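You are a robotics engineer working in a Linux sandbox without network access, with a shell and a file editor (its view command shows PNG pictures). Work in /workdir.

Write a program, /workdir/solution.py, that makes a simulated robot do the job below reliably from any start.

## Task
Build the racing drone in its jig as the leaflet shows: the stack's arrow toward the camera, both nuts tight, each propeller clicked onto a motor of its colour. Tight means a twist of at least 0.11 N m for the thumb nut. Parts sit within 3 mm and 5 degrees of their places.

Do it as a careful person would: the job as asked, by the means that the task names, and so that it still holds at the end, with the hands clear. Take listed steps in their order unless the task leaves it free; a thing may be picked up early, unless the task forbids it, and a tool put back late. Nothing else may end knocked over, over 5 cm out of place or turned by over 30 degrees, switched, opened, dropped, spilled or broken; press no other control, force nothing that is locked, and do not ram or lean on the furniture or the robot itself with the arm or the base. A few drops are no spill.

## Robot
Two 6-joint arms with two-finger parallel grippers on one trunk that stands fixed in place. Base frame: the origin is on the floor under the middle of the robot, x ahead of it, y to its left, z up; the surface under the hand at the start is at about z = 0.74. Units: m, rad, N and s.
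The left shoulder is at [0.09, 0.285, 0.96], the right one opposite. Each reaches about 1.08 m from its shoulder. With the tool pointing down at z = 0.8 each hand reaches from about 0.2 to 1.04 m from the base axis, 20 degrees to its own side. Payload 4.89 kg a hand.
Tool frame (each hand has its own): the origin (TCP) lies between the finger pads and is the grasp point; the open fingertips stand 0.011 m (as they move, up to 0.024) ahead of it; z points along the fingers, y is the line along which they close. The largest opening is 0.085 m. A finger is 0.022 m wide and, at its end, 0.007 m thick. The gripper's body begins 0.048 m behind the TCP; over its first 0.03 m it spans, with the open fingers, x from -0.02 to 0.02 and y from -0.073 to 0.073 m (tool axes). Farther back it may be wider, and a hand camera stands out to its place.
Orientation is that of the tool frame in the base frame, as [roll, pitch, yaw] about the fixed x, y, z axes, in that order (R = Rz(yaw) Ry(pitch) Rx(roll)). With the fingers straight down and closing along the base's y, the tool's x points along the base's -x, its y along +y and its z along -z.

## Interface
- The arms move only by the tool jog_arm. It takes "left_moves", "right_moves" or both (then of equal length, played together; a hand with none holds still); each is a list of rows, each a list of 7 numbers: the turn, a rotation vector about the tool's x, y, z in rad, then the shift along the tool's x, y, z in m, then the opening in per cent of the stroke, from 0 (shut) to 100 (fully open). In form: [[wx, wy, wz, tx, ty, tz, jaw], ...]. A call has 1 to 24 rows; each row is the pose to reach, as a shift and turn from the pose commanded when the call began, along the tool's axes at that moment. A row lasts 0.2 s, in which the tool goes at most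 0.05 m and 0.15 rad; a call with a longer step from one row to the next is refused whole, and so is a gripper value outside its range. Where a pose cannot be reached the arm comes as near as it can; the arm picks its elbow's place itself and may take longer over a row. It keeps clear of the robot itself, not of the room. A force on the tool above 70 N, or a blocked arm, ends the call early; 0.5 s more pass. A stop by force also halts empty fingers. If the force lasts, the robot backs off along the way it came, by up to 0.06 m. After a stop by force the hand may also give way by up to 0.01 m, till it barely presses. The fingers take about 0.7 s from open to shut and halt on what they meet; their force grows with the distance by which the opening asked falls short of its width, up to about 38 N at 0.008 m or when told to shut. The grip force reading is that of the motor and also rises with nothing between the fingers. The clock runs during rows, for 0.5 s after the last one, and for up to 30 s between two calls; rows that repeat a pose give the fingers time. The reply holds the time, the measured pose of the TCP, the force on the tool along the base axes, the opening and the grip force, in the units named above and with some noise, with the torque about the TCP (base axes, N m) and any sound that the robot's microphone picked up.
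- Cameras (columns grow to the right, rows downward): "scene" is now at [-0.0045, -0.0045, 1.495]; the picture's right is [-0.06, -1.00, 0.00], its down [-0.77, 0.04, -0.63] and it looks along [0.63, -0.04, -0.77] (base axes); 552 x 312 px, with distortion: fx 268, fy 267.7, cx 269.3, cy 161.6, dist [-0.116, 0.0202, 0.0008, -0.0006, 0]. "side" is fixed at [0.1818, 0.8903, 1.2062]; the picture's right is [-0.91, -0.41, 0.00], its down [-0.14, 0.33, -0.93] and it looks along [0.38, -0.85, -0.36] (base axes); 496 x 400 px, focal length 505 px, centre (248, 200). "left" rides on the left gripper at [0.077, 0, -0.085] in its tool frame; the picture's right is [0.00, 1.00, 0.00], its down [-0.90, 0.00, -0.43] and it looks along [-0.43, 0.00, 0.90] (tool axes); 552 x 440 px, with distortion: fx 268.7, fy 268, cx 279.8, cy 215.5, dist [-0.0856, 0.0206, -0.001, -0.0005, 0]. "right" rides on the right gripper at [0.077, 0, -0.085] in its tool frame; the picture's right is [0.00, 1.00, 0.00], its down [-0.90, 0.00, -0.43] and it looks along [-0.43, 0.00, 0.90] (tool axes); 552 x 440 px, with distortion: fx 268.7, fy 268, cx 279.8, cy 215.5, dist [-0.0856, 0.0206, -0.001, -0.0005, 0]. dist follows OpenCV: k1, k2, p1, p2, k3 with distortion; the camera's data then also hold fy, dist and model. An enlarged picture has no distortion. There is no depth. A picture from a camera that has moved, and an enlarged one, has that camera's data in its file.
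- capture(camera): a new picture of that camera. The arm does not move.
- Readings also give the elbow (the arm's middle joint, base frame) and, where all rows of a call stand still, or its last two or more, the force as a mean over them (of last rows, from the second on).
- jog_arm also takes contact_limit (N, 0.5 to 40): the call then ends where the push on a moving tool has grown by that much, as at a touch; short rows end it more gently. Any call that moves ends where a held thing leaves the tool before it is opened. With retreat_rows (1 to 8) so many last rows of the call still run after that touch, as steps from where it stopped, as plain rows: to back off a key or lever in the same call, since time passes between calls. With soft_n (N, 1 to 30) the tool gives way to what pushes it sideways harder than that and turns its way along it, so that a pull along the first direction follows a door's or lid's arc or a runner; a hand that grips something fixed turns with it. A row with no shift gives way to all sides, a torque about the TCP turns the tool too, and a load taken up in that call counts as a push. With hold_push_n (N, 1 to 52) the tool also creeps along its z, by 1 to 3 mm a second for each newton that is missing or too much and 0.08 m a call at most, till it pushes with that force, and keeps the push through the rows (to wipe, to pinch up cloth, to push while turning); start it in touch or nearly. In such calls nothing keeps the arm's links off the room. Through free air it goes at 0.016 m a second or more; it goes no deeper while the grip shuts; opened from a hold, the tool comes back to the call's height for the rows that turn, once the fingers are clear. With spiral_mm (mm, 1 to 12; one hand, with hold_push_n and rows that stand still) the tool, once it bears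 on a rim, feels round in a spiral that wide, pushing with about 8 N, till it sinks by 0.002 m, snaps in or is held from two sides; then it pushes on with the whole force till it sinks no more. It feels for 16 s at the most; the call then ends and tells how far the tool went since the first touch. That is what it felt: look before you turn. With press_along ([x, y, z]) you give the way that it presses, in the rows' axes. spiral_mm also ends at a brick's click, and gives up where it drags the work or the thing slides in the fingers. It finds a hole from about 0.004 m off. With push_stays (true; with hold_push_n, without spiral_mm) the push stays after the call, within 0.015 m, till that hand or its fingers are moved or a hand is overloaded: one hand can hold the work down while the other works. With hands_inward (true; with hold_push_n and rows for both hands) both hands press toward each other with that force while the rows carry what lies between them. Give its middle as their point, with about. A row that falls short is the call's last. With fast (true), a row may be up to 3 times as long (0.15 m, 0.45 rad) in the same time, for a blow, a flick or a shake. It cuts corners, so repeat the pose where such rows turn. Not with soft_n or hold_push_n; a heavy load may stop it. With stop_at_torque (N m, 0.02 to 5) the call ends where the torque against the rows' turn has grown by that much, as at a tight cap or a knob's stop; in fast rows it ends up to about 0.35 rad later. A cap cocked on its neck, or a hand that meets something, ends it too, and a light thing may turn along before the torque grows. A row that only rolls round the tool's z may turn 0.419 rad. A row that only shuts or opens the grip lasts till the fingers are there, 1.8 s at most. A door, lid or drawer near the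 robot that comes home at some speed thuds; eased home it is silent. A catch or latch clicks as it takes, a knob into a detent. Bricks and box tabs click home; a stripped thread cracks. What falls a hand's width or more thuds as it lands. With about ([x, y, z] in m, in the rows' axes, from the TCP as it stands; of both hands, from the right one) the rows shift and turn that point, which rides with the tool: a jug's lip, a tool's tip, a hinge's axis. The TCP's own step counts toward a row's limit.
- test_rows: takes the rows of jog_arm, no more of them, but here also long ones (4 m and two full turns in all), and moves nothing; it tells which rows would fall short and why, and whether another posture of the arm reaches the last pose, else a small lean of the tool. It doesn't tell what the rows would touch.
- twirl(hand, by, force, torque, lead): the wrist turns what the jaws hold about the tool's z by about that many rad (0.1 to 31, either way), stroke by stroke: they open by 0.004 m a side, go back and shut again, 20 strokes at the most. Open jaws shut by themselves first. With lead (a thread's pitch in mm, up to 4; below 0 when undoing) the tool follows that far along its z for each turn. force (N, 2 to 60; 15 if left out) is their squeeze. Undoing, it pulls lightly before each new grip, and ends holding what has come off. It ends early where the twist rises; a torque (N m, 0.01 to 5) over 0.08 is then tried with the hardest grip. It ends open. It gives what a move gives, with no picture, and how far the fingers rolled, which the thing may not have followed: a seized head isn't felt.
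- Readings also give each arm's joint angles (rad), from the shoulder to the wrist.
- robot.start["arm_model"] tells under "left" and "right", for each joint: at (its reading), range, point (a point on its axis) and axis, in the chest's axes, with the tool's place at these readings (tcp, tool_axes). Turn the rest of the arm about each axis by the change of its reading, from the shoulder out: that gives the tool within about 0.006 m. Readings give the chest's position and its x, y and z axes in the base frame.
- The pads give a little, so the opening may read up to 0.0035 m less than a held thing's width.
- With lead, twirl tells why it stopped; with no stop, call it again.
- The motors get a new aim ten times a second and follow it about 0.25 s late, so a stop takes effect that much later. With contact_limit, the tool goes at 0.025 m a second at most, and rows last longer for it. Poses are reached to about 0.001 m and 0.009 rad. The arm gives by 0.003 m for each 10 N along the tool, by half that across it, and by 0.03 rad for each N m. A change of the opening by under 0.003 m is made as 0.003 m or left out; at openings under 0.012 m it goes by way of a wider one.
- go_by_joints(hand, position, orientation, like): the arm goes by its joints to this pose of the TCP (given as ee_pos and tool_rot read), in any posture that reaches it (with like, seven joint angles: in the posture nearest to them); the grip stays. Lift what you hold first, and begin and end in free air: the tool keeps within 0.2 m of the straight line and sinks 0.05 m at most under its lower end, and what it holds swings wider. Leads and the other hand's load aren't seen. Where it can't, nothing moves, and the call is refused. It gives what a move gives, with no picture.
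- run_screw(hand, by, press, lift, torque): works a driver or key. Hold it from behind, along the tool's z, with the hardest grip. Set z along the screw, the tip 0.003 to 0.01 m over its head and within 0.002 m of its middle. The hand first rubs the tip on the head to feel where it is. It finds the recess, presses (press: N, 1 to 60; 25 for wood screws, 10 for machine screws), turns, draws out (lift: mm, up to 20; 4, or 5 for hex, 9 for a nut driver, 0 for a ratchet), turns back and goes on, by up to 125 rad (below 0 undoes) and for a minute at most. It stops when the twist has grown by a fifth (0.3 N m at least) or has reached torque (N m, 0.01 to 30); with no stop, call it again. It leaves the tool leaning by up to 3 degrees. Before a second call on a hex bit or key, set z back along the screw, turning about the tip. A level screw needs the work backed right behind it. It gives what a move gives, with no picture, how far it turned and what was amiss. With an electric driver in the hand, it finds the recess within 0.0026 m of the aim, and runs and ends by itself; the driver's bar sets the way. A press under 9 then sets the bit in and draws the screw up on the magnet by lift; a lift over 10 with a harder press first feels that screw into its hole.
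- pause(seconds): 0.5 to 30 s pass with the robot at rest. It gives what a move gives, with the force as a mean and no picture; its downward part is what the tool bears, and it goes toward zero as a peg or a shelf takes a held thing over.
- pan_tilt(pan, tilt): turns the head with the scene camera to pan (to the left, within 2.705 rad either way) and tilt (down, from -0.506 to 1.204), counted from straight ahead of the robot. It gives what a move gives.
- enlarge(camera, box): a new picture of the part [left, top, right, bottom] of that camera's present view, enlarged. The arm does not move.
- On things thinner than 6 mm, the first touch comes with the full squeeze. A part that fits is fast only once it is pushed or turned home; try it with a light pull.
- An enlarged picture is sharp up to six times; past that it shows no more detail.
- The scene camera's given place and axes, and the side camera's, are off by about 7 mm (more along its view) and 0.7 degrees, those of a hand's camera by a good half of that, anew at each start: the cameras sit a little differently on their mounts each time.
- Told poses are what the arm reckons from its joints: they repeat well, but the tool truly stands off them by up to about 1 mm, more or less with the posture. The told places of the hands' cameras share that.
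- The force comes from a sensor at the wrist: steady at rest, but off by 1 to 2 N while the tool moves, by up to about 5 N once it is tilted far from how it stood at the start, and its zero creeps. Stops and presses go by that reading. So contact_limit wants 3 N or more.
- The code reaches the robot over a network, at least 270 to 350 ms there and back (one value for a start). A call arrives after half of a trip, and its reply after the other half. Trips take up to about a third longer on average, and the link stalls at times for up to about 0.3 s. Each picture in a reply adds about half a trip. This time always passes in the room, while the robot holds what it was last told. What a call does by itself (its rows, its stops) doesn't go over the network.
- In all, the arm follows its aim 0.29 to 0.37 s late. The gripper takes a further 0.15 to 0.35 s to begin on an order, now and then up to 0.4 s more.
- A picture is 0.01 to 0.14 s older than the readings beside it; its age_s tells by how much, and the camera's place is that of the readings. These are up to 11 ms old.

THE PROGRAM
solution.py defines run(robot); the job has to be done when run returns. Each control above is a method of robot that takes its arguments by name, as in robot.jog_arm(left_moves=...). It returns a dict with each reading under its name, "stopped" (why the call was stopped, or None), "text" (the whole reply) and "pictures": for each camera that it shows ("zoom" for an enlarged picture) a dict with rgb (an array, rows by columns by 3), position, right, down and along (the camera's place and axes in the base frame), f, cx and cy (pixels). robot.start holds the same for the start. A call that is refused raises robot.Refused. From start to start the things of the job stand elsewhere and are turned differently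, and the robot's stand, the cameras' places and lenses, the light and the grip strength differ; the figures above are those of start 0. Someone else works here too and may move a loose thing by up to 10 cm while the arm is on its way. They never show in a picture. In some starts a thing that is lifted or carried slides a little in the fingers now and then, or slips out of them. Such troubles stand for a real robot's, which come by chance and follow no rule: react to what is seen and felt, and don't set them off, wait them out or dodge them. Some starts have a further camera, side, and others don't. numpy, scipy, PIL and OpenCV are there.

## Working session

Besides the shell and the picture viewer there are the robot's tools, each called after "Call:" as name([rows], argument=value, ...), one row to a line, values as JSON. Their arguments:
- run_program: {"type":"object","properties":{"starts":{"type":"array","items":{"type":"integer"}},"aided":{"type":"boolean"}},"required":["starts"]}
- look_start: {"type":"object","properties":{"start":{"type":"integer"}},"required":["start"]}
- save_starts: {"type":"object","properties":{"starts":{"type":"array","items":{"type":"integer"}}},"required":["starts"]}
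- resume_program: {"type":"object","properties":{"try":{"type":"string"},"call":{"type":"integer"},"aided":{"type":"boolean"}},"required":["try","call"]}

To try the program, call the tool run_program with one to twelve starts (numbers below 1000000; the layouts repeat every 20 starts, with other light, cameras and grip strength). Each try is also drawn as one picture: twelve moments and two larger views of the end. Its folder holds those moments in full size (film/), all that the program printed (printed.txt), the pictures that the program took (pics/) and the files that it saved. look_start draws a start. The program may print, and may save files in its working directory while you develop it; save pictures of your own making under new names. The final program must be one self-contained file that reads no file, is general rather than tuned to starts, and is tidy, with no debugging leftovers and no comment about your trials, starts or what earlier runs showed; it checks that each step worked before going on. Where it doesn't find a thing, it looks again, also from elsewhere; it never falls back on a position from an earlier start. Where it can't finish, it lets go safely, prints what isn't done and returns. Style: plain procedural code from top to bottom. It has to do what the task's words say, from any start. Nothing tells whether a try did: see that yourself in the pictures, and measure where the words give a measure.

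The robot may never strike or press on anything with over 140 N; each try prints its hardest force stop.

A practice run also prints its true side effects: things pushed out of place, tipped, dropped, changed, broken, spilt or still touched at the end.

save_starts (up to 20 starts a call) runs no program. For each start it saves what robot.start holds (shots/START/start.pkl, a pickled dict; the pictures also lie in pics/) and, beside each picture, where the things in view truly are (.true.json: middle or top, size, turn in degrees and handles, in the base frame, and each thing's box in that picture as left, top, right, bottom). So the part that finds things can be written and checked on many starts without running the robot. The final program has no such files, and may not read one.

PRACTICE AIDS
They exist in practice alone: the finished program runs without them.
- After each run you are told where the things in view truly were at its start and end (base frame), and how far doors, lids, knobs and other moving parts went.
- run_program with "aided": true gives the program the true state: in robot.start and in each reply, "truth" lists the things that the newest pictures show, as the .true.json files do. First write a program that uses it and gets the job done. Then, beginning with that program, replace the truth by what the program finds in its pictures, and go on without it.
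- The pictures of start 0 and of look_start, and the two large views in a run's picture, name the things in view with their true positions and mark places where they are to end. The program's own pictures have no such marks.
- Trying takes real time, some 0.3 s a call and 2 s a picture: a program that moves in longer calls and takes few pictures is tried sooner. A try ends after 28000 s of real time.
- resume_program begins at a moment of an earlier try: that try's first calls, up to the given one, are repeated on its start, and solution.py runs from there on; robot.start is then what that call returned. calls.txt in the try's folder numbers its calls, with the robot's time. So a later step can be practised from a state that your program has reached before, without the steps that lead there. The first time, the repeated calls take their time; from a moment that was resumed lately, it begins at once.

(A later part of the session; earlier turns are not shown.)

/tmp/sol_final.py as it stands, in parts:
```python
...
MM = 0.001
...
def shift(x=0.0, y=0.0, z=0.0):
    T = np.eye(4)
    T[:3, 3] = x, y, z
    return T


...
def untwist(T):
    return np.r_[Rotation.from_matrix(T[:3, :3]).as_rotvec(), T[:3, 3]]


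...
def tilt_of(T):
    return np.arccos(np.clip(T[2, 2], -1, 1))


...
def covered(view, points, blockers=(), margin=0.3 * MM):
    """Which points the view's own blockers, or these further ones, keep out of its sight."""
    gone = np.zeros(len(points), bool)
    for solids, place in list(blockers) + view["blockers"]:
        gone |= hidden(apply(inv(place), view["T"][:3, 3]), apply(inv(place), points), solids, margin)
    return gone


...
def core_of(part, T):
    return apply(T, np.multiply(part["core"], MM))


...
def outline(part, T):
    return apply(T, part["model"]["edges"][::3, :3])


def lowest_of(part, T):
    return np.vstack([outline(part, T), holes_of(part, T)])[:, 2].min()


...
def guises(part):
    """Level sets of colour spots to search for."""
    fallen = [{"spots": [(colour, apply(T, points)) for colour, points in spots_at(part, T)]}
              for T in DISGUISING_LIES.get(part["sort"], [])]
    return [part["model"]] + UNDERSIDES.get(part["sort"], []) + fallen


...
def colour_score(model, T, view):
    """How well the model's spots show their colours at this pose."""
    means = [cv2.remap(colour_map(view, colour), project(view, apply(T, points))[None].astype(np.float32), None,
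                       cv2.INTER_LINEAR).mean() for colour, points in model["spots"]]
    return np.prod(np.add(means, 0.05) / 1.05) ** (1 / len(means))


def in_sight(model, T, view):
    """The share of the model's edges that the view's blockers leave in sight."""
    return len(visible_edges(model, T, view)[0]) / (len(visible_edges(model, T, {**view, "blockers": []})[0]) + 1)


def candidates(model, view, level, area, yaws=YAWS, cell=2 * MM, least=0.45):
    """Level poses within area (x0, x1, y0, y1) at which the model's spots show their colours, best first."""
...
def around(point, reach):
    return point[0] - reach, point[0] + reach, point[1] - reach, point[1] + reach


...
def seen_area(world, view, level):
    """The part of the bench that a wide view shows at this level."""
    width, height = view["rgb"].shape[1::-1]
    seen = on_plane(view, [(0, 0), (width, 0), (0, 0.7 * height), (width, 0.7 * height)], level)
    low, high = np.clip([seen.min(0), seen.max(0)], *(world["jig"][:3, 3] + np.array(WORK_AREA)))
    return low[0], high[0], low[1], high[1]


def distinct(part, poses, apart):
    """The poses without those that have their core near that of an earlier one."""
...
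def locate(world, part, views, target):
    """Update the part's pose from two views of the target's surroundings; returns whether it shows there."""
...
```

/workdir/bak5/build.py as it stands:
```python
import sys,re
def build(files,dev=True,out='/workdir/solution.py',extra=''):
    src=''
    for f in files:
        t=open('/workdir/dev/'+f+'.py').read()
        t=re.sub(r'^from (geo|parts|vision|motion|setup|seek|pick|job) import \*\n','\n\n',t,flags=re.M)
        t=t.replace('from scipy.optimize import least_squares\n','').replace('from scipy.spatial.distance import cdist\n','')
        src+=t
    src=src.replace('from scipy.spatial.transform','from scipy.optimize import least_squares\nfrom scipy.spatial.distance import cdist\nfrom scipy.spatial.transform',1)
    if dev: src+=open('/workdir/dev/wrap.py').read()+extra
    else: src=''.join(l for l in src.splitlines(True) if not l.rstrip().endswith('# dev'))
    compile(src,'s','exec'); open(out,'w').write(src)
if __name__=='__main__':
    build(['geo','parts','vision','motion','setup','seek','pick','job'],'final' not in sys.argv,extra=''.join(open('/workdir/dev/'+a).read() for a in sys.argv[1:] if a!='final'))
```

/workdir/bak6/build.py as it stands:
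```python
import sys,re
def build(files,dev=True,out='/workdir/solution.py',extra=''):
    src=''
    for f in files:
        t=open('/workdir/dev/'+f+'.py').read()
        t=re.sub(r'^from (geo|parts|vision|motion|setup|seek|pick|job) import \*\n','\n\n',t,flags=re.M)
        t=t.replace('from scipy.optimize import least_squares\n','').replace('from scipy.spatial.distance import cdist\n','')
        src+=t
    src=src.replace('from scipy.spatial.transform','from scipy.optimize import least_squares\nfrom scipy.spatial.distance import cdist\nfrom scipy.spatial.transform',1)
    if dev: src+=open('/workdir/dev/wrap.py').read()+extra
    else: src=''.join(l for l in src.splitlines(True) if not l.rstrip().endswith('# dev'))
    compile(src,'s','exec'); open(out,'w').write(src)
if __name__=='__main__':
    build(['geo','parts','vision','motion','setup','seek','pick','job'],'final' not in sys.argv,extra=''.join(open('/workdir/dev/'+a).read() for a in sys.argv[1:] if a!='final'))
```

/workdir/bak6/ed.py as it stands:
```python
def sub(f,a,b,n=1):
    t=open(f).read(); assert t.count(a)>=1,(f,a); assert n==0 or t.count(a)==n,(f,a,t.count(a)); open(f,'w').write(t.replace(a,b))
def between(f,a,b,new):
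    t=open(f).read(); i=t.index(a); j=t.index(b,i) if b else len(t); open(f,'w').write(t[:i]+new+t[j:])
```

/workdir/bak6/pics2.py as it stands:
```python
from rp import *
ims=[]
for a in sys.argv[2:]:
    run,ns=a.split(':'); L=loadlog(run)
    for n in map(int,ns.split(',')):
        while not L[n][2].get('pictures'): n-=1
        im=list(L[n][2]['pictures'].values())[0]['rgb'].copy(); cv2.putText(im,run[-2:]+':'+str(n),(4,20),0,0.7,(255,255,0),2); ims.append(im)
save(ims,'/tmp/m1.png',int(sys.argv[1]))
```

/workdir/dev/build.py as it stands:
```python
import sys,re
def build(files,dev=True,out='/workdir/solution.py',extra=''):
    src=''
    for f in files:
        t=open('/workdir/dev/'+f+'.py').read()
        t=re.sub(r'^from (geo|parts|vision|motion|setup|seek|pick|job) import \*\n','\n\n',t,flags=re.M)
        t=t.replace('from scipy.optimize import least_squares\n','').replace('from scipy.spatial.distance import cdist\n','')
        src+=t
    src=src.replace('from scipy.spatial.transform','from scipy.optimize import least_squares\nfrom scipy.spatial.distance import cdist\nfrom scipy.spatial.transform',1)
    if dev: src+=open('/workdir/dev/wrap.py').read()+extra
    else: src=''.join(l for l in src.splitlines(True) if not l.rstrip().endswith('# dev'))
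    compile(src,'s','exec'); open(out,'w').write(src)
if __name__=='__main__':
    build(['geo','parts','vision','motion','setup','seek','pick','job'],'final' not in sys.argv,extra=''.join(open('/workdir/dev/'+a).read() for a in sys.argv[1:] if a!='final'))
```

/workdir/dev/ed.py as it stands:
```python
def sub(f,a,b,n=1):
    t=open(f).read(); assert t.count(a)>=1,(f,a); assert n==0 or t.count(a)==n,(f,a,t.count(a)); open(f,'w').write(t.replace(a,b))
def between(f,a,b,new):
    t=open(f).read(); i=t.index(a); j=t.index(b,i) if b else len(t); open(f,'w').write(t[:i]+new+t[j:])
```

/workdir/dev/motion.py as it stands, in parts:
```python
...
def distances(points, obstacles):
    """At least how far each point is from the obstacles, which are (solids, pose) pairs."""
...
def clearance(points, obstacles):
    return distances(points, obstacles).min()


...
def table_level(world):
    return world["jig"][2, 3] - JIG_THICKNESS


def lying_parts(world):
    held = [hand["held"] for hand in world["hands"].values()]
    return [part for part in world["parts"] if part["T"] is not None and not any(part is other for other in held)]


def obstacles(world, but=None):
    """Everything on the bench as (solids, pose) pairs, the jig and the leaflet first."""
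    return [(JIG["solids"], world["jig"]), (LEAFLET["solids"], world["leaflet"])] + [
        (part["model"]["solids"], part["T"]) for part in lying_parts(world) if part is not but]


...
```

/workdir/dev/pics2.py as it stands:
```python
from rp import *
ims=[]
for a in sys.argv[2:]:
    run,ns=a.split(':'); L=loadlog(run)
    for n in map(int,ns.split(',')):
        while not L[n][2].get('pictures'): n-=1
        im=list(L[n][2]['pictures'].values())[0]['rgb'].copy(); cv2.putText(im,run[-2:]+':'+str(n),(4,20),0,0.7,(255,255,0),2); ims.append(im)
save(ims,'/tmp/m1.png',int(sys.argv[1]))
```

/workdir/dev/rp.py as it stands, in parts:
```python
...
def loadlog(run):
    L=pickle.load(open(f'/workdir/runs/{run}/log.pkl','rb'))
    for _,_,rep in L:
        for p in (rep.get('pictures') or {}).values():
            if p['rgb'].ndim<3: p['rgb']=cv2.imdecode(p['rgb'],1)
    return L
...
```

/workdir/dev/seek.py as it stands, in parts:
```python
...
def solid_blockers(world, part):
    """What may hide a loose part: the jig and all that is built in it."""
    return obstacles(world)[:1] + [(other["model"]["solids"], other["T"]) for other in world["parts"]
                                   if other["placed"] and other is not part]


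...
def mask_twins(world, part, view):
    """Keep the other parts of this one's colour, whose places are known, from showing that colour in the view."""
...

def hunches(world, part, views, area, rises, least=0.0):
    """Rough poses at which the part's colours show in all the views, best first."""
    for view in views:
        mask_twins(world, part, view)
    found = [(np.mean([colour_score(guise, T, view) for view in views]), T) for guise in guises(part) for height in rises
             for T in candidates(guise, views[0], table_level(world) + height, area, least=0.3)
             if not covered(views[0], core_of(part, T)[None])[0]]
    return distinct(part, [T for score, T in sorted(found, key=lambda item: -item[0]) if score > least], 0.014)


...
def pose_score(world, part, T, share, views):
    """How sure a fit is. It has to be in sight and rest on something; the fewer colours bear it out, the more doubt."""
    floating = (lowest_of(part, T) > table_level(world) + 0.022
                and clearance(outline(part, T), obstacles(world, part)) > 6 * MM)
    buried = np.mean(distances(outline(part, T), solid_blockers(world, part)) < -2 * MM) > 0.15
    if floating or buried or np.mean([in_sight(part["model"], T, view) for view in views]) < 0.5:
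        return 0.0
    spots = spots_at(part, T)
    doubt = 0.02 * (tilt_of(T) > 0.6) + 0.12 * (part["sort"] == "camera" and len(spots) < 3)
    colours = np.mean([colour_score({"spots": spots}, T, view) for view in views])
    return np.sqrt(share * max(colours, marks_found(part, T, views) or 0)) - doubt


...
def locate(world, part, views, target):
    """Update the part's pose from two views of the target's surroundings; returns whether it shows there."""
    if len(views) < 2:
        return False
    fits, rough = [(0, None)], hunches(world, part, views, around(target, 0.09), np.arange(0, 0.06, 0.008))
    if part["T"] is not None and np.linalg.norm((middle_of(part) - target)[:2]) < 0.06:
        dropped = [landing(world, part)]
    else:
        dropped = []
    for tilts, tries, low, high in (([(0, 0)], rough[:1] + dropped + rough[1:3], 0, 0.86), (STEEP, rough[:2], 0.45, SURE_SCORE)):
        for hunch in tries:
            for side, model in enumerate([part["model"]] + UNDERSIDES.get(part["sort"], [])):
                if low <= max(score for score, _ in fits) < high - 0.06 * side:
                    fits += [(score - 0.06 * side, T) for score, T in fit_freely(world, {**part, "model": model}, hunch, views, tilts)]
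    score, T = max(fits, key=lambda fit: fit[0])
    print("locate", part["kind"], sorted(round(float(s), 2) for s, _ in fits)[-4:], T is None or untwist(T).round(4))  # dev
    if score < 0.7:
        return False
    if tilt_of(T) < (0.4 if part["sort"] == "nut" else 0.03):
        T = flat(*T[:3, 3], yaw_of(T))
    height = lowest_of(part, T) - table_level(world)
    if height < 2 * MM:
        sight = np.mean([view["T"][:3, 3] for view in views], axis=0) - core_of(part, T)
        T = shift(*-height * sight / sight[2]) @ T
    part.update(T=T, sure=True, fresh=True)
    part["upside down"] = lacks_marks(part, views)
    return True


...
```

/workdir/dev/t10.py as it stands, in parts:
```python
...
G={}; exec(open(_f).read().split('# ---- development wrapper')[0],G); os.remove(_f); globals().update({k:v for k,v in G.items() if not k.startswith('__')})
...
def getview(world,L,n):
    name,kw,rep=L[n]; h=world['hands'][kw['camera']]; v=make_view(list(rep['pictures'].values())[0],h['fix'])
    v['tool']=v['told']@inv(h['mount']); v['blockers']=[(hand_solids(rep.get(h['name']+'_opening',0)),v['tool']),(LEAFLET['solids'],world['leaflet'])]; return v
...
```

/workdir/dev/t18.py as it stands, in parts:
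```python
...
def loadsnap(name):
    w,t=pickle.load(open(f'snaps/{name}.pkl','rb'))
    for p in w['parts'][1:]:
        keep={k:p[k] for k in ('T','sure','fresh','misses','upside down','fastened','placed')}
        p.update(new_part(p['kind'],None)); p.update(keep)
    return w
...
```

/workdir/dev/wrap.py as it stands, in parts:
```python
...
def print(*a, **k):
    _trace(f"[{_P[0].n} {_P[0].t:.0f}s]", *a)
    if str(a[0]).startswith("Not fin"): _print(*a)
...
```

```bash
cd /workdir; mkdir -p bak7; cp dev/*.py bak7/; for s in $(seq 80 91); do r=032_start$s; echo "$s snaps $(grep -c 'heard:.*snap' runs/$r/trace.txt) tight $(grep -c 'torque asked' runs/$r/trace.txt) thud $(grep -c 'thud' runs/$r/trace.txt) locate $(grep -c '] locate' runs/$r/trace.txt) $(grep -h 'SLIPPED\|GONE\|NO WAY\|missed\|aside\|slide\|draw out' runs/$r/trace.txt | cut -c1-60 | tr '\n' ';')"; done; grep -h "twirl:" runs/032_start80/trace.txt | cut -c1-400
```

```text
80 snaps 4 tight 2 thud 0 locate 1 
81 snaps 4 tight 2 thud 0 locate 4 [63 170s] aside mid plate [-0.004  0.002  1.623  0.437 -0.36;[307 772s] aside nut [ 0.02   0.13  -0.311  0.339  0.273  0.;
82 snaps 4 tight 2 thud 0 locate 7 [62 167s] aside mid plate [-0.002 -0.004 -0.507  0.65  -0.55;[203 558s] SLIPPED stack [0.6396 0.0892 0.8005] 0.0;
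83 snaps 4 tight 2 thud 0 locate 1 
84 snaps 4 tight 2 thud 0 locate 4 
85 snaps 4 tight 2 thud 0 locate 2 
86 snaps 4 tight 2 thud 0 locate 1 
87 snaps 4 tight 2 thud 0 locate 6 [133 399s] missed 0.0;
88 snaps 4 tight 2 thud 0 locate 2 
89 snaps 4 tight 2 thud 0 locate 2 
90 snaps 4 tight 2 thud 0 locate 3 [61 175s] aside mid plate [ 0.003  0.     0.252  0.577 -0.52;
91 snaps 4 tight 2 thud 0 locate 3 [34 114s] SLIPPED blue arm [0.6707 0.2869 0.812 ] 0.0;
[246]    twirl: fingers rolled: 18.326 | strokes: 7
[248]    twirl: fingers rolled: 15.708 | strokes: 6
[250]    twirl: fingers rolled: 4.049 | strokes: 4 | stopped: the twist at the wrist rose to the torque asked for
[275]    twirl: fingers rolled: 18.5 | strokes: 7
[277]    twirl: fingers rolled: 15.708 | strokes: 6
[279]    twirl: fingers rolled: 3.159 | strokes: 4 | stopped: the twist at the wrist rose to the torque asked for
```

View /workdir/runs/032_start82/film.png

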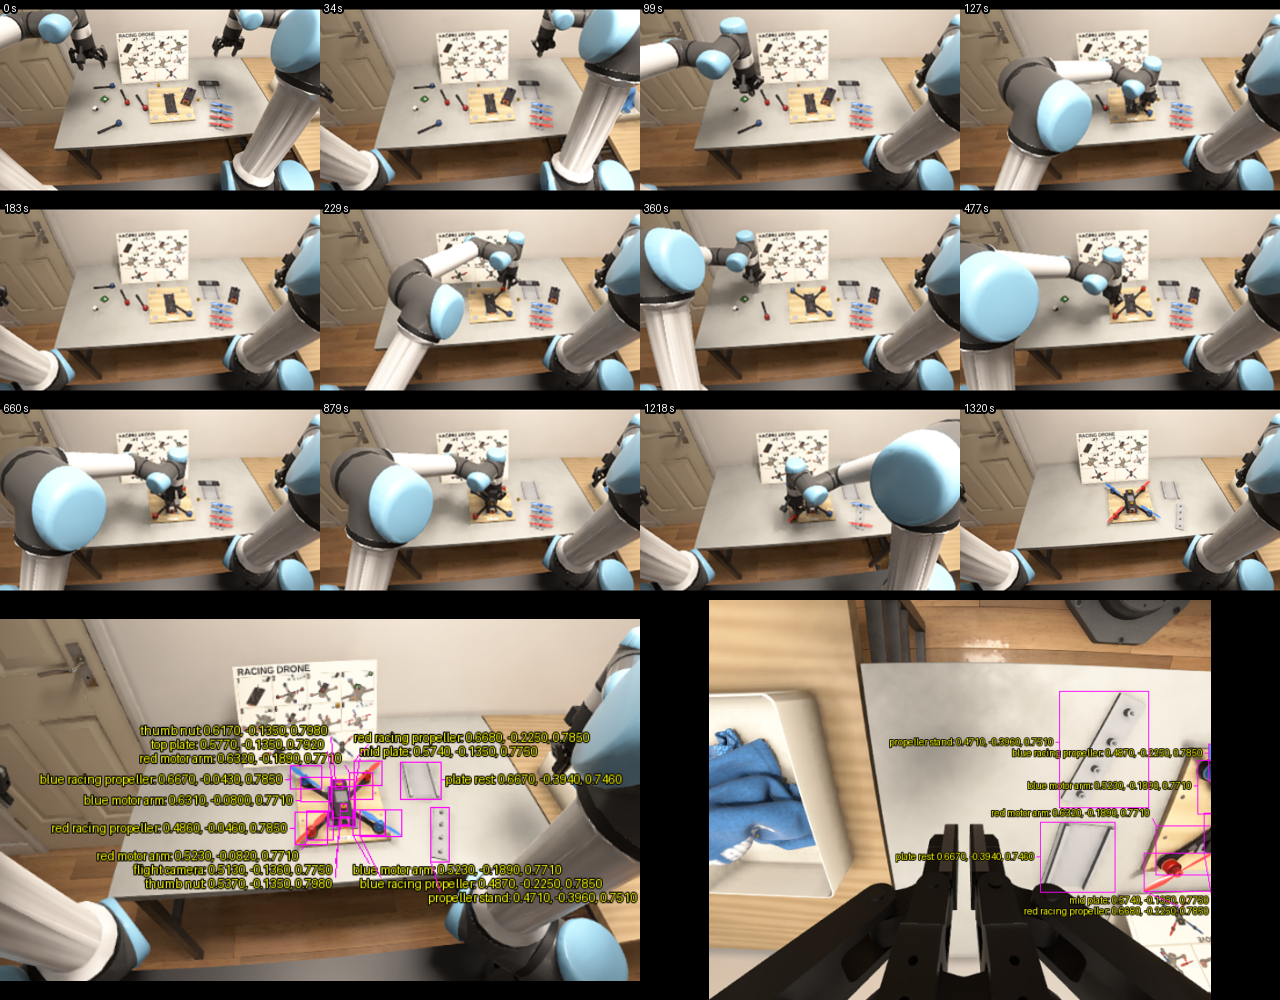

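```bash
cd /workdir; for s in 87 84 81 82; do echo == $s; grep -h "locate\|SLIPP\|missed\|aside\|marks\|done:\|track\|seen" runs/032_start$s/trace.txt | awk '!/track/ || $5<0.8' | grep -v "seen" | cut -c1-140; done
```

```text
== 87
[57 152s] done: blue arm
[81 196s] done: red arm
[108 245s] done: blue arm
[115 254s] locate red arm [0.57, 0.58, 0.6, 0.61] [ 0.0358 -0.1455  1.5455  0.4219  0.0904  0.7317]
[121 293s] locate red arm [0.56, 0.6, 0.61, 0.62] [-2.8507 -1.1749  0.0031  0.4762 -0.036   0.7559]
[125 328s] locate red arm [0.32, 0.33, 0.33, 0.34] [-2.2355  0.2506 -0.0551  0.441   0.1003  0.7596]
[129 362s] locate red arm [0.57, 0.57, 0.59, 0.71] [-2.8784 -1.1764 -0.0568  0.4748 -0.036   0.7546]
[133 399s] missed 0.0
[141 411s] locate red arm [0.85, 0.85, 0.85, 0.85] [-0.0002 -0.0075  1.6089  0.426   0.0892  0.7392]
[168 487s] done: red arm
[174 500s] locate mid plate [0.84, 0.84, 0.84, 0.84] [ 0.1222 -0.1339  1.5187  0.5942 -0.3426  0.7517]
[197 556s] done: mid plate
[221 600s] marks 1.0
[221 600s] done: stack
[249 646s] done: camera
[281 706s] marks 0.7785714285714286
[281 706s] done: top plate
[309 914s] done: nut
[337 1125s] done: nut
[363 1172s] done: blue propeller
[386 1213s] done: red propeller
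[414 1263s] done: red propeller
[438 1305s] done: blue propeller
== 84
[46 134s] done: blue arm
[71 175s] done: red arm
[96 221s] done: blue arm
[129 278s] done: red arm
[135 292s] locate mid plate [0.8, 0.8, 0.8, 0.8] [-0.0024 -0.0012 -2.0771  0.6289 -0.2942  0.7522]
[159 354s] done: mid plate
[185 403s] marks 0.6904761904761905
[185 403s] done: stack
[188 409s] track camera 0.6 0.59 [-0.0001 -0.0001 -1.5697  0.3463  0.088   0.74  ]
[192 413s] locate camera [0.48, 0.49, 0.6, 0.6] [-0.1015 -0.0064 -1.555   0.345   0.0865  0.7403]
[198 452s] locate camera [0.75, 0.77, 0.9, 0.9] [-0.0091 -0.0225 -1.5624  0.3465  0.0874  0.7406]
[220 498s] done: camera
[247 547s] marks 0.8785714285714286
[247 547s] done: top plate
[275 770s] done: nut
[279 781s] track nut 0.73 0.94 [ 0.     -0.      1.2613  0.3353 -0.0261  0.74  ]
[283 785s] locate nut [0.71, 0.71, 0.72, 0.72] [ 0.0194  0.0288 -1.6682  0.3356 -0.0261  0.7392]
[310 1020s] done: nut
[335 1068s] done: blue propeller
[359 1110s] done: red propeller
[382 1150s] done: red propeller
[409 1196s] done: blue propeller
== 81
[50 141s] done: blue arm
[56 154s] locate mid plate [0.9, 0.9, 0.9, 0.9] [ 0.0032  0.0029  1.6233  0.5525 -0.1678  0.7521]
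[63 170s] aside mid plate [-0.004  0.002  1.623  0.437 -0.365  0.756]
[94 228s] done: red arm
[119 271s] done: blue arm
[145 317s] done: red arm
[152 330s] locate mid plate [0.9, 0.9, 0.9, 0.9] [-0.0006  0.0004  1.6179  0.4361 -0.3634  0.7399]
[174 377s] done: mid plate
[198 427s] marks 1.0
[198 427s] done: stack
[201 434s] track camera 0.73 0.75 [-0.0001 -0.0001 -2.3617  0.3917  0.1718  0.74  ]
[205 438s] locate camera [0.76, 0.76, 0.77, 0.77] [-0.0338 -0.0171 -2.3697  0.3914  0.1713  0.7396]
[225 500s] done: camera
[248 543s] marks 1.0
[248 543s] done: top plate
[275 746s] done: nut
[307 772s] aside nut [ 0.02   0.13  -0.311  0.339  0.273  0.768]
[317 790s] locate nut [0.87, 0.87, 0.88, 0.88] [0.0465 0.0046 2.6145 0.3351 0.2733 0.74  ]
[342 988s] done: nut
[370 1040s] done: blue propeller
[396 1086s] done: red propeller
[423 1132s] done: red propeller
[451 1180s] done: blue propeller
== 82
[49 141s] done: blue arm
[55 154s] locate mid plate [0.86, 0.86, 0.86, 0.86] [-0.0013  0.0021 -0.5066  0.618  -0.2486  0.7517]
[62 167s] aside mid plate [-0.002 -0.004 -0.507  0.65  -0.553  0.773]
[92 227s] done: red arm
[118 272s] done: blue arm
[126 286s] locate red arm [0.34, 0.34, 0.36, 0.36] [-2.5442  0.4179 -0.1513  0.5477  0.0334  0.7772]
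[132 327s] locate red arm [0.54, 0.55, 0.58, 0.6] [-2.7877 -1.1622 -0.0048  0.575  -0.1366  0.7553]
[136 362s] locate red arm [0.15, 0.16, 0.17, 0.18] [2.0716 1.8551 0.7123 0.6982 0.0842 0.7607]
[140 397s] locate red arm [0.71, 0.71, 0.71, 0.71] [-0.0098  0.0004 -2.8726  0.6263  0.1395  0.7392]
[164 477s] done: red arm
[171 491s] locate mid plate [0.88, 0.88, 0.88, 0.88] [ 0.0026  0.0039 -0.5104  0.6149 -0.534   0.7399]
[192 535s] done: mid plate
[203 558s] SLIPPED stack [0.6396 0.0892 0.8005] 0.0
[211 569s] locate stack [0.61, 0.62, 0.87, 0.87] [0.0242 0.0022 1.3422 0.6449 0.1564 0.74  ]
[211 569s] marks 1.0
[231 611s] marks 0.8809523809523809
[231 611s] done: stack
[263 663s] done: camera
[287 708s] marks 0.8571428571428571
[287 708s] done: top plate
[315 924s] done: nut
[344 1136s] done: nut
[368 1179s] done: blue propeller
[394 1225s] done: red propeller
[419 1269s] done: red propeller
[444 1312s] done: blue propeller
```

```bash
cd /workdir/dev; cat t18.py; cat snap.py; grep -n "def arm_underside" -A8 parts.py; grep -n "def arm_model" -A22 parts.py; cat t10.py
```

```text
from t10 import *
def loadsnap(name):
    w,t=pickle.load(open(f'snaps/{name}.pkl','rb'))
    for p in w['parts'][1:]:
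        keep={k:p[k] for k in ('T','sure','fresh','misses','upside down','fastened','placed')}
        p.update(new_part(p['kind'],None)); p.update(keep)
    return w
def lost(w): return sorted([p for p in w['parts'][1:] if not p['sure'] and p['T'] is not None],key=lambda p:p['T'][2,3])
if __name__=='__main__':
  G['print']=print
  for snap,cases in (('019_start61_148',[(157,159),(191,193),(195,197)]),('019_start62_47',[(57,59),(71,73)]),('019_start67_341',[(346,348),(350,352)])):
    run=snap.rsplit('_',1)[0]
    try: loadsnap(snap)
    except FileNotFoundError: continue
    L=loadlog(run)
    for ns in cases:
        w=loadsnap(snap); p=lost(w)[-1]
        vs=[getview(w,L,n) for n in ns]; t=time.time()
        tg=(vs[0]['tool']@shift(0.03,-0.03))[:3,3]
        hs=hunches(w,p,vs,around(tg,0.09),np.arange(0,0.06,0.008))
        print(snap,ns,p['kind'],'hunches',[(core_of(p,T).round(3).tolist(),[round(float(colour_score(g,T,vs[0])),2) for g in guises(p)]) for T in hs[:3]])
        print('   ',locate(w,p,vs,tg),untwist(p['T']).round(3),round(tilt_of(p['T']),2),round(time.time()-t),flush=True)
# snap.py RUN N... : the world as the run's own program had it when it made call N+1
from rp import *
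import re
run=sys.argv[1]; ns=sorted(map(int,sys.argv[2:])); L=loadlog(run)
src=open(f'/workdir/runs/{run}/solution.py').read()
i=src.index('# ---- development wrapper'); j=src.find('# ---- practice only')
G={'print':lambda *a,**k:None}; exec(src[:i]+(src[j:] if j>0 else ''),G)
class Hook(Fake):
    def __getattr__(s,name):
        c=Fake.__getattr__(s,name)
        def call(**kw):
            if s.n in ns:
                f=sys._getframe()
                while f.f_code.co_name!='run': f=f.f_back
                w=f.f_locals['world']
                for h in w['hands'].values(): h['robot']=None
                pickle.dump((w,L[s.n][2].get('t')),open(f'snaps/{run}_{s.n}.pkl','wb')); print('saved',run,s.n,flush=True)
                for h in w['hands'].values(): h['robot']=s
                if s.n==ns[-1]: raise SystemExit
            return c(**kw)
        return call
G['run'](Hook(L))
61:def arm_underside():
62-    """The colours of an arm that lies on its motor."""
63-    m = new_model()
64-    add_spots(m, "dark", ring(128, 0, 8, 8), 0)
65-    add_spots(m, "dark", [(x, 0) for x in range(16, 111, 10)], 0)
66-    for side in (-1, 1):
67-        add_spots(m, "not dark", [(x, side * y) for x, y in ((80, 13), (100, 13), (120, 22), (138, 21), (151, 6))], 0)
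68-    return m["spots"]
69-
38:def arm_model(colour):
39-    """x runs from the drone's middle out to the motor."""
40-    m = new_model()
41-    half = [(10.5, 6.5), (11.5, 7.5), (44, 7.5), (56, 6), (106, 6), (119, 14), (134, 14), (144, 5)]
42-    add_prism(m, np.array([(x, -y) for x, y in half] + half[::-1]), 0, 6, solid=False)
43-    add_solid(m, rectangle(10.5, 120, -6, 6), 0, 6)
44-    add_solid(m, rectangle(10.5, 48, -7.5, 7.5), 0, 6)
45-    add_solid(m, ring(128, 0, 14, 8), 0, 9)
46-    add_prism(m, rectangle(72.2, 86.2, -6.1, 6.1), 0, 7, foot=False)
47-    for x in (16, 35):
48-        add_mark(m, ring(x, 0, 2.4, 16), 6, 9)
49-    add_cylinder(m, 128, 0, 14, 8.9, 22.45, 40)
50-    add_mark(m, ring(128, 0, 12.5, 40), 23.9, 9)
51-    for k in range(6):
52-        add_mark(m, rectangle(6.85, 11.3, -2.15, 2.15) @ turn(z=k * np.pi / 3)[:2, :2] + (128, 0), 24, 2.2)
53-    add_cylinder(m, 128, 0, 5.6, 23.9, 25, 20, foot=False)
54-    add_pin(m, 128, 0, 2.5, 25, 33, 1.35, 2)
55-    add_spots(m, colour, ring(128, 0, 11, 8), 21)
56-    add_spots(m, "dark", [(x, 0) for x in range(16, 100, 11)], 6)
57-    add_spots(m, "not dark", [(x, y) for x in (20, 45, 70) for y in (-16, 16)] + [(0, 0)], 6)
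58-    return finish(m)
59-
60-
# offline check of locate on the fallen camera
from rp import *
import build as B, time, re
np.set_printoptions(precision=4, suppress=True, linewidth=200)
import os; _f=f'/tmp/sol_{os.getpid()}.py'
B.build(['geo','parts','vision','motion','setup','seek','pick','job'],True,_f)
G={}; exec(open(_f).read().split('# ---- development wrapper')[0],G); os.remove(_f); globals().update({k:v for k,v in G.items() if not k.startswith('__')})
def mkworld(run,L):
    r=Fake(L); world={"hands": {name: new_hand(r, name) for name in ("left", "right")},'parts':[],'stands':[],'bumps':0}
    find_bench(world,r)
    fx=[np.array(l.split('[')[2].split(']')[0].split(),float)/1000 for l in open(f'/workdir/runs/{run}/trace.txt') if '] fix' in l]
    for n,f in zip(('right','left'),fx): world['hands'][n]['fix']=twist(f[:6]); world['jig']=flat(*f[6:8],0.752,f[8])
    return world
def getview(world,L,n):
    name,kw,rep=L[n]; h=world['hands'][kw['camera']]; v=make_view(list(rep['pictures'].values())[0],h['fix'])
    v['tool']=v['told']@inv(h['mount']); v['blockers']=[(hand_solids(rep.get(h['name']+'_opening',0)),v['tool']),(LEAFLET['solids'],world['leaflet'])]; return v
if __name__=='__main__':
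  for run,cases in (('012_start10',[((114,116),(0.545,0.295)),((134,136),(0.5625,0.283)),((139,141),(0.5625,0.283)),((204,206),(0.75,-0.19)),((152,),None)]),('012_start6',[((38,40),0),((43,45),0),((78,80),0),((94,96),0),((58,60),0)]),('012_start0',[((89,),None)])):
    L=loadlog(run); w=mkworld(run,L)
    for ns,tg in cases:
        vs=[getview(w,L,n) for n in ns]; p=new_part('camera',None); t=time.time()
        if tg is None:
            hs=hunches(w,p,vs,seen_area(w,vs[0],0.74),(0.003,0.018),0.5); print(run,ns,'hunches',[(T[:3,3].round(3).tolist(),round(float(max(colour_score(g,T,vs[0]) for g in guises(p))),2)) for T in hs[:5]]); continue
        if tg==0: tg=(vs[0]['tool']@shift(0.03,-0.03))[:2,3]
        fits=[]
        for h in hunches(w,p,vs,around(tg,0.09),np.arange(0,0.06,0.008))[:1]: fits+=fit_freely(w,p,h,vs,[(0,0)])
        print(run,ns,[(round(float(s),2),T[2,:3].round(1).tolist(),round(float(lowest_of(p,T)),3)) for s,T in fits],round(time.time()-t))
```

```bash
cd /workdir/dev; python3 - <<'E'
from ed import *
sub('seek.py','''def hunches(world, part, views, area, rises, least=0.0):''','''def is_another(world, part, T):
    """Whether another part of this sort is known to lie at this pose."""
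    return any(np.linalg.norm((core_of(other, other["T"]) - core_of(part, T))[:2]) < 0.014
               for other in lying_parts(world) if other["sort"] == part["sort"] and other["sure"] and other["T"] is not part["T"])


def hunches(world, part, views, area, rises, least=0.0):''')
sub('seek.py','''             if not covered(views[0], core_of(part, T)[None])[0]]''','''             if not covered(views[0], core_of(part, T)[None])[0] and not is_another(world, part, T)]''')
sub('seek.py','''    floating = (lowest_of(part, T) > table_level(world) + 0.022
                and clearance(outline(part, T), obstacles(world, part)) > 6 * MM)
    buried = np.mean(distances(outline(part, T), solid_blockers(world, part)) < -2 * MM) > 0.15
    if floating or buried or np.mean([in_sight(part["model"], T, view) for view in views]) < 0.5:
''','''    height = lowest_of(part, T) - table_level(world)
    floating = height > 0.022 and clearance(outline(part, T), obstacles(world, part)) > 6 * MM
    buried = height < -7 * MM or np.mean(distances(outline(part, T), solid_blockers(world, part)) < -2 * MM) > 0.15
    if floating or buried or is_another(world, part, T) or np.mean([in_sight(part["model"], T, view) for view in views]) < 0.5:
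''')
E
grep -n '{\*\*part' *.py | grep -v job_old; (python3 snap.py 032_start87 111 &  python3 snap.py 032_start82 122; wait); sed -n '110,142p' ../runs/032_start87/calls.txt | cut -c1-70 | grep -n "capture\|enlarge"; sed -n '120,142p' ../runs/032_start82/calls.txt | cut -c1-70 | grep  "capture\|enlarge"
```

```text
job.py:164:    part["sure"] = share > 0.35 and gap_on_pins({**part, "T": T}, seat) < np.inf
seek.py:143:                    fits += [(score - 0.06 * side, T) for score, T in fit_freely(world, {**part, "model": model}, hunch, views, tilts)]
seek.py:180:            target = middle_of({**part, "T": T})
t8.py:16:        print(n,[(round(float(colour_score(part['model'],T,V[n])),2),middle_of({**part,'T':T})[:2].round(2).tolist()) for T in hunches(w,part,[V[n]],seen_area(w,V[n],0.74),(0.003,0.018))[:3]])
saved 032_start87 111
saved 032_start82 122
2:111 249.7 s capture
4:113 251.9 s capture
6:115 253.9 s capture
8:117 287.4 s capture
10:119 291.2 s capture
12:121 293.2 s capture
14:123 326.1 s capture
16:125 328.1 s capture
18:127 360.6 s capture
20:129 362.6 s capture
28:137 405.6 s capture
30:139 409.3 s capture
32:141 411.3 s capture
122 281.9 s capture
124 284.1 s capture
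126 286.1 s capture
128 322.1 s capture
130 325.6 s capture
132 327.6 s capture
134 360.7 s capture
136 362.7 s capture
138 395.0 s capture
140 397.1 s capture
```

```bash
cd /workdir/dev; cat > t20.py <<'E'
from t18 import *
G['print']=print
snap=sys.argv[1]; run=snap.rsplit('_',1)[0]; L=loadlog(run)
for ns in [tuple(map(int,a.split(','))) for a in sys.argv[2:]]:
    w=loadsnap(snap); p=[q for q in w['parts'][1:] if not q['placed'] and q['kind']=='red arm'][0]; p['sure']=False
    vs=[getview(w,L,n) for n in ns]; t=time.time()
    if len(ns)==1:
        hs=hunches(w,p,vs,seen_area(w,vs[0],0.74),(0.003,0.018),0.5)
        print(snap,ns,'wide hunches',[(untwist(T)[2:].round(3).tolist(),[round(float(colour_score(g,T,vs[0])),2) for g in guises(p)]) for T in hs[:4]]); continue
    tg=(vs[0]['tool']@shift(0.03,-0.03))[:3,3]
    hs=hunches(w,p,vs,around(tg,0.09),np.arange(0,0.06,0.008))
    print(snap,ns,tg[:2],'hunches',[(untwist(T)[2:].round(3).tolist(),[round(float(colour_score(g,T,vs[0])),2) for g in guises(p)]) for T in hs[:3]])
    print('   ',locate(w,p,vs,tg),untwist(p['T']).round(3),round(tilt_of(p['T']),2),round(time.time()-t),flush=True)
E
(python3 t20.py 032_start87_111 113,115 117 127,129 137 139,141 > /tmp/a.txt 2>&1 & python3 t20.py 032_start82_122 124,126 128 130,132 138,140 > /tmp/b.txt 2>&1; wait); cat /tmp/a.txt /tmp/b.txt; python3 pics2.py 4 032_start87:111,113,115,117 032_start82:122,128,138,140
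```

```text
032_start87_111 (113, 115) [0.5063 0.1884] hunches [([1.676, 0.434, 0.108, 0.74], [0.59, 0.82]), ([1.676, 0.44, 0.098, 0.756], [0.46, 0.76]), ([-1.466, 0.418, 0.276, 0.74], [0.28, 0.64])]
locate red arm [0.49, 0.52, 0.52, 0.77] [-0.0022 -0.0172  1.6034  0.4244  0.0896  0.7377]
    True [0.    0.    1.603 0.425 0.089 0.74 ] 0.0 125
032_start87_111 (117,) wide hunches [([0.942, 0.469, -0.054, 0.743], [0.21, 0.93]), ([-0.524, 0.433, -0.012, 0.758], [0.21, 0.92]), ([-0.733, 0.453, -0.01, 0.743], [0.2, 0.88]), ([0.942, 0.465, -0.046, 0.758], [0.21, 0.84])]
032_start87_111 (127, 129) [ 0.5001 -0.0515] hunches [([0.733, 0.454, -0.047, 0.74], [0.25, 0.87]), ([-0.733, 0.454, -0.019, 0.74], [0.23, 0.81]), ([1.885, 0.548, -0.129, 0.764], [0.27, 0.78])]
locate red arm [0.33, 0.35, 0.39, 0.39] [ 1.6194  2.2445  0.8808  0.5602 -0.1343  0.7626]
    False [ 0.    -0.     1.219  0.477  0.116  0.74 ] 0.0 36
032_start87_111 (137,) wide hunches [([1.571, 0.422, 0.089, 0.743], [1.0, 0.79]), ([1.571, 0.422, 0.079, 0.758], [1.0, 0.78]), ([-1.466, 0.416, 0.229, 0.743], [0.32, 0.91]), ([-1.466, 0.418, 0.221, 0.758], [0.32, 0.88])]
032_start87_111 (139, 141) [0.4227 0.1659] hunches [([1.571, 0.421, 0.092, 0.74], [0.96, 0.44]), ([1.571, 0.417, 0.086, 0.756], [0.98, 0.44]), ([-1.676, 0.429, 0.238, 0.74], [0.33, 0.82])]
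locate red arm [0.85, 0.85, 0.85, 0.85] [-0.0003 -0.0075  1.6089  0.426   0.0892  0.7392]
    True [0.    0.    1.609 0.426 0.089 0.74 ] 0.0 38
032_start82_122 (124, 126) [0.6485 0.1287] hunches [([-2.094, 0.665, 0.213, 0.772], [0.2, 0.69]), ([-1.152, 0.559, 0.153, 0.748], [0.26, 0.64]), ([-1.257, 0.575, 0.177, 0.748], [0.21, 0.7])]
locate red arm [0.21, 0.21, 0.22, 0.22] [ 1.4002 -2.7352 -0.3609  0.6833  0.2095  0.8156]
    False [ 0.     0.    -2.768  0.721  0.156  0.74 ] 0.0 48
032_start82_122 (128,) wide hunches [([0.942, 0.57, -0.154, 0.743], [0.23, 0.9]), ([0.314, 0.482, 0.096, 0.743], [0.31, 0.85]), ([0.942, 0.566, -0.144, 0.758], [0.24, 0.85]), ([3.037, 0.648, -0.104, 0.758], [0.26, 0.82])]
032_start82_122 (130, 132) [ 0.6163 -0.0921] hunches [([1.047, 0.58, -0.164, 0.74], [0.24, 0.78]), ([-0.838, 0.56, -0.102, 0.74], [0.25, 0.85]), ([-1.78, 0.648, -0.042, 0.74], [0.25, 0.71])]
locate red arm [0.25, 0.39, 0.42, 0.48] [ 2.5101 -0.9917 -0.2756  0.5573 -0.1141  0.7696]
    False [ 0.     0.    -2.768  0.721  0.156  0.74 ] 0.0 105
032_start82_122 (138, 140) [0.5556 0.1213] hunches [([0.419, 0.468, 0.085, 0.74], [0.29, 0.73]), ([-3.037, 0.618, 0.127, 0.74], [0.53, 0.41]), ([-0.209, 0.486, 0.031, 0.772], [0.3, 0.62])]
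locate red arm [0.71, 0.71, 0.71, 0.71] [-0.0101  0.0006 -2.8727  0.6263  0.1395  0.7392]
    True [-0.    -0.    -2.873  0.626  0.14   0.74 ] 0.0 111
```

View /tmp/m1.png

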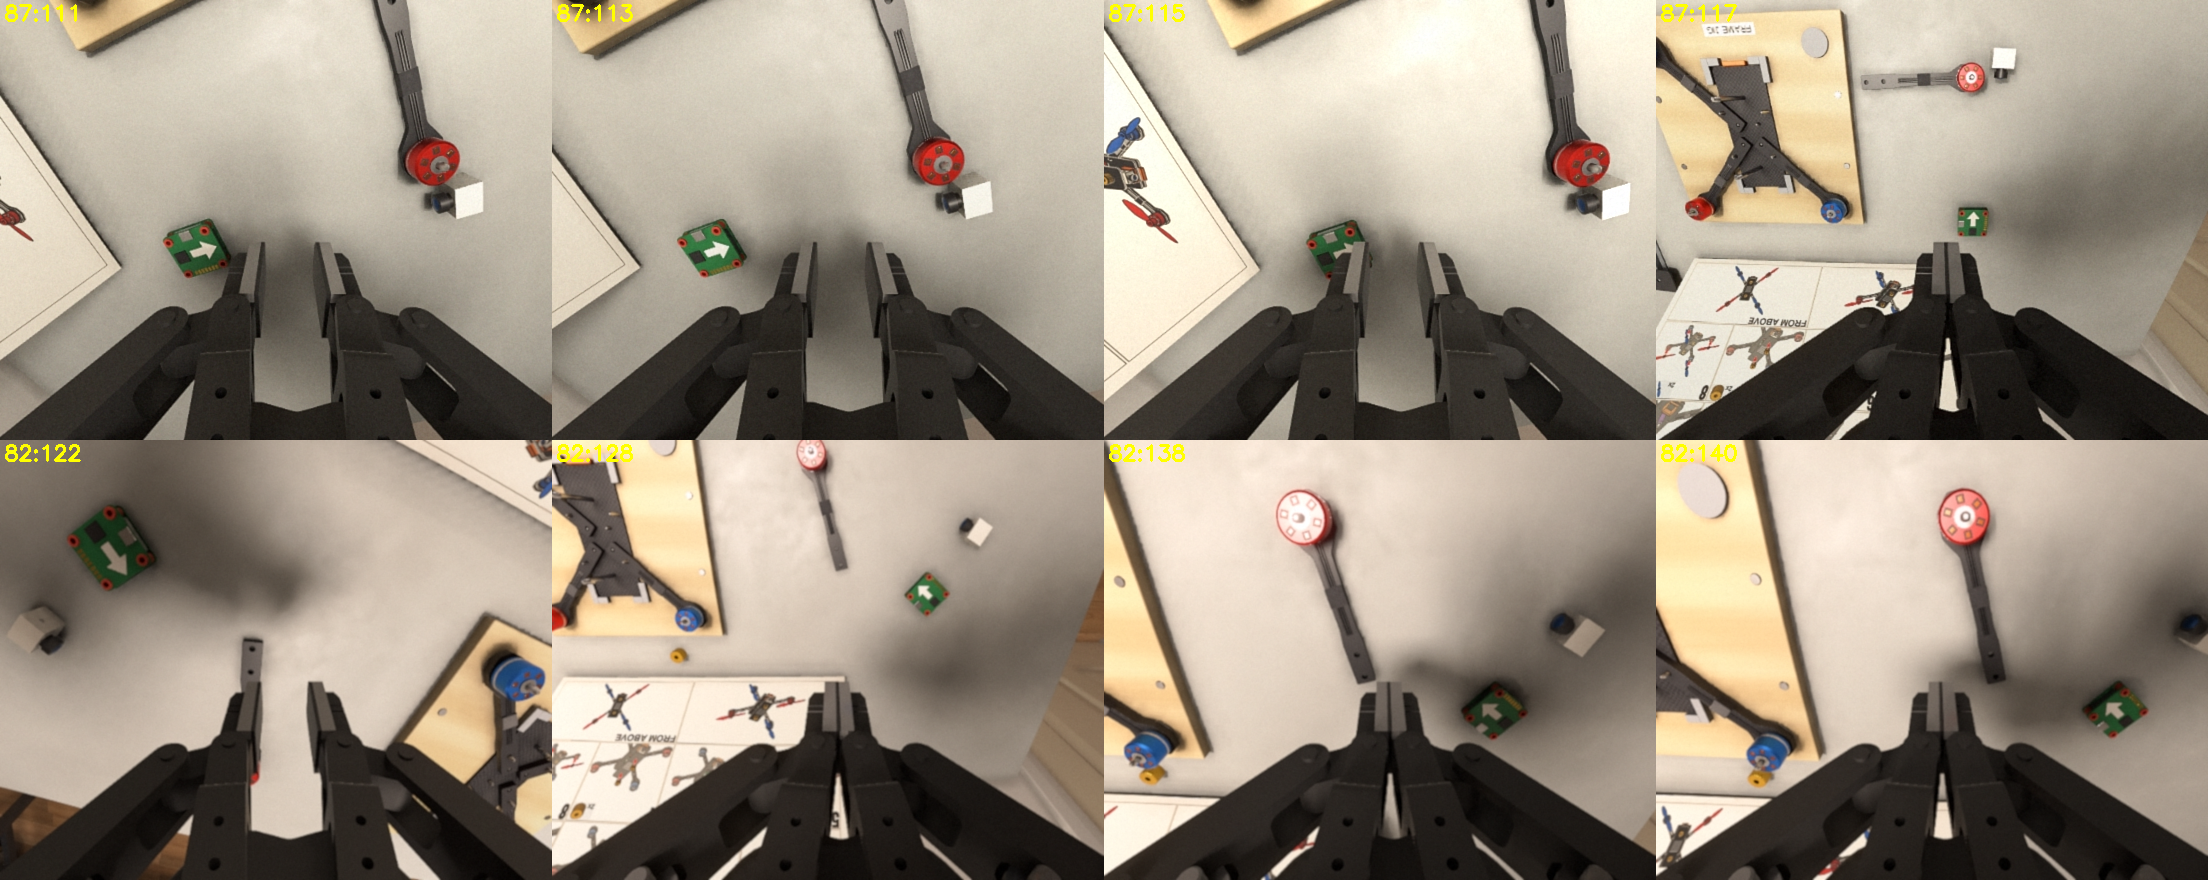

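```bash
cd /workdir/dev; python3 - <<'E'
from ed import *
between('seek.py','def hunches(','def marks_found','''def hunches(world, part, views, area, rises, least=0.0):
    """Rough poses at which the part's colours show in all the views, best first. A mere dark bar counts for little."""
    for view in views:
        mask_twins(world, part, view)
    found = []
    for guise in guises(part):
        weight = 0.5 if part["sort"] == "arm" and guise is not part["model"] else 1
        for T in [T for rise in rises for T in candidates(guise, views[0], table_level(world) + rise, area, least=0.3)]:
            score = np.mean([colour_score(guise, T, view) for view in views])
            if score > least and not covered(views[0], core_of(part, T)[None])[0] and not is_another(world, part, T):
                found.append((weight * score, T))
    return distinct(part, [T for _, T in sorted(found, key=lambda item: -item[0])], 0.014)


''')
E
(python3 t20.py 032_start87_111 117 137 > /tmp/a.txt 2>&1 & python3 t20.py 032_start82_122 128 138,140 > /tmp/b.txt 2>&1; wait); cat /tmp/a.txt /tmp/b.txt; timeout 500 python3 t18.py
```

```text
032_start87_111 (117,) wide hunches [([1.571, 0.423, 0.088, 0.758], [0.83, 0.4]), ([1.571, 0.423, 0.09, 0.743], [0.82, 0.41]), ([-0.628, 0.457, -0.03, 0.758], [0.64, 0.41]), ([1.676, 0.429, 0.11, 0.743], [0.57, 0.57])]
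032_start87_111 (137,) wide hunches [([1.571, 0.422, 0.089, 0.743], [1.0, 0.79]), ([1.571, 0.422, 0.079, 0.758], [1.0, 0.78]), ([1.676, 0.436, 0.073, 0.743], [0.77, 0.61]), ([1.676, 0.438, 0.065, 0.758], [0.74, 0.63])]
032_start82_122 (128,) wide hunches [([-2.932, 0.632, 0.134, 0.743], [0.73, 0.39]), ([-2.932, 0.634, 0.134, 0.758], [0.67, 0.37]), ([-0.628, 0.558, -0.128, 0.758], [0.67, 0.18]), ([-2.932, 0.652, 0.14, 0.743], [0.59, 0.77])]
032_start82_122 (138, 140) [0.5556 0.1213] hunches [([-3.037, 0.618, 0.127, 0.74], [0.53, 0.41]), ([-2.723, 0.608, 0.145, 0.74], [0.35, 0.4]), ([3.037, 0.638, 0.115, 0.74], [0.5, 0.61])]
locate red arm [0.71, 0.71, 0.71, 0.71] [-0.0101  0.0006 -2.8727  0.6263  0.1395  0.7392]
    True [-0.    -0.    -2.873  0.626  0.14   0.74 ] 0.0 121
019_start61_148 (157, 159) red arm hunches [([0.55, -0.063, 0.772], [0.68, 0.46]), ([0.546, -0.077, 0.756], [0.56, 0.48]), ([0.534, -0.047, 0.788], [0.65, 0.36])]
locate red arm [0.36, 0.38, 0.38, 0.42] [-2.3923  0.9411 -0.5893  0.4555  0.037   0.7642]
    False [ 0.001 -0.     2.352  0.489 -0.006  0.813] 0.0 49
019_start61_148 (191, 193) red arm hunches [([0.462, 0.068, 0.756], [0.57, 0.8]), ([0.462, 0.068, 0.772], [0.6, 0.82]), ([0.551, -0.072, 0.756], [0.6, 0.47])]
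locate red arm [0.82, 0.82, 0.82, 0.82] [ 1.5569  2.2913  0.8985  0.5096 -0.0597  0.759 ]
    True [ 1.557  2.291  0.898  0.51  -0.06   0.759] 2.48 39
019_start61_148 (195, 197) red arm hunches [([0.468, 0.062, 0.764], [0.75, 0.71]), ([0.483, 0.073, 0.756], [0.52, 0.43]), ([0.485, 0.058, 0.772], [0.53, 0.3])]
locate red arm [0.67, 0.67, 0.84, 0.84] [ 1.5627  2.2995  0.8908  0.5097 -0.0595  0.7586]
    True [ 1.563  2.3    0.891  0.51  -0.059  0.759] 2.48 40
019_start62_47 (57, 59) blue arm hunches [([0.442, -0.096, 0.756], [0.2, 0.85]), ([0.447, -0.1, 0.772], [0.25, 0.86]), ([0.418, -0.105, 0.788], [0.36, 0.31])]
locate blue arm [0.46, 0.47, 0.47, 0.57] [ 0.3661 -2.8377 -0.5725  0.5577 -0.0657  0.7614]
    False [-0.    -0.    -2.354  0.561 -0.112  0.813] 0.0 103
019_start62_47 (71, 73) blue arm hunches [([0.524, -0.069, 0.756], [0.32, 0.93]), ([0.447, -0.095, 0.764], [0.22, 0.88]), ([0.43, -0.094, 0.756], [0.31, 0.8])]
locate blue arm [0.82, 0.82, 0.82, 0.82] [ 0.4169 -2.9874  0.0058  0.5603 -0.0627  0.7558]
    True [ 0.417 -2.987  0.006  0.56  -0.063  0.757] 3.02 34
019_start67_341 (346, 348) top plate hunches [([0.534, -0.075, 0.75], [0.71, 0.71]), ([0.542, -0.065, 0.758], [0.73, 0.73]), ([0.538, 0.009, 0.742], [0.7, 0.7])]
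locate top plate [0.0, 0.0, 0.0, 0.0] True
    False [ 0.001 -0.005  0.009  0.477 -0.035  0.804] 0.01 14
019_start67_341 (350, 352) top plate hunches [([0.532, -0.054, 0.774], [0.74, 0.74]), ([0.48, -0.038, 0.766], [0.75, 0.75]), ([0.486, -0.002, 0.774], [0.8, 0.8])]
locate top plate [0.9, 0.91, 0.91, 0.91] [-0.0013 -0.0003  0.0046  0.4771 -0.0355  0.7897]
marks 1.0
    True [ 0.     0.     0.005  0.477 -0.036  0.79 ] 0.0 13
```

```bash
cd /workdir/dev; python3 t9.py n 3 2>&1 | tail -1; python3 build.py
```

```text
3 blu:l0 red:l0 blu:l0 red:l1 mid:r0 sta:l0 cam:l0 top:r0 nut:r0 nut:r0g4 blu:r0 red:r0 red:r0 blu:r0 cpu 13 sim 424 202 worst 5 ('go_and_watch', None)
```

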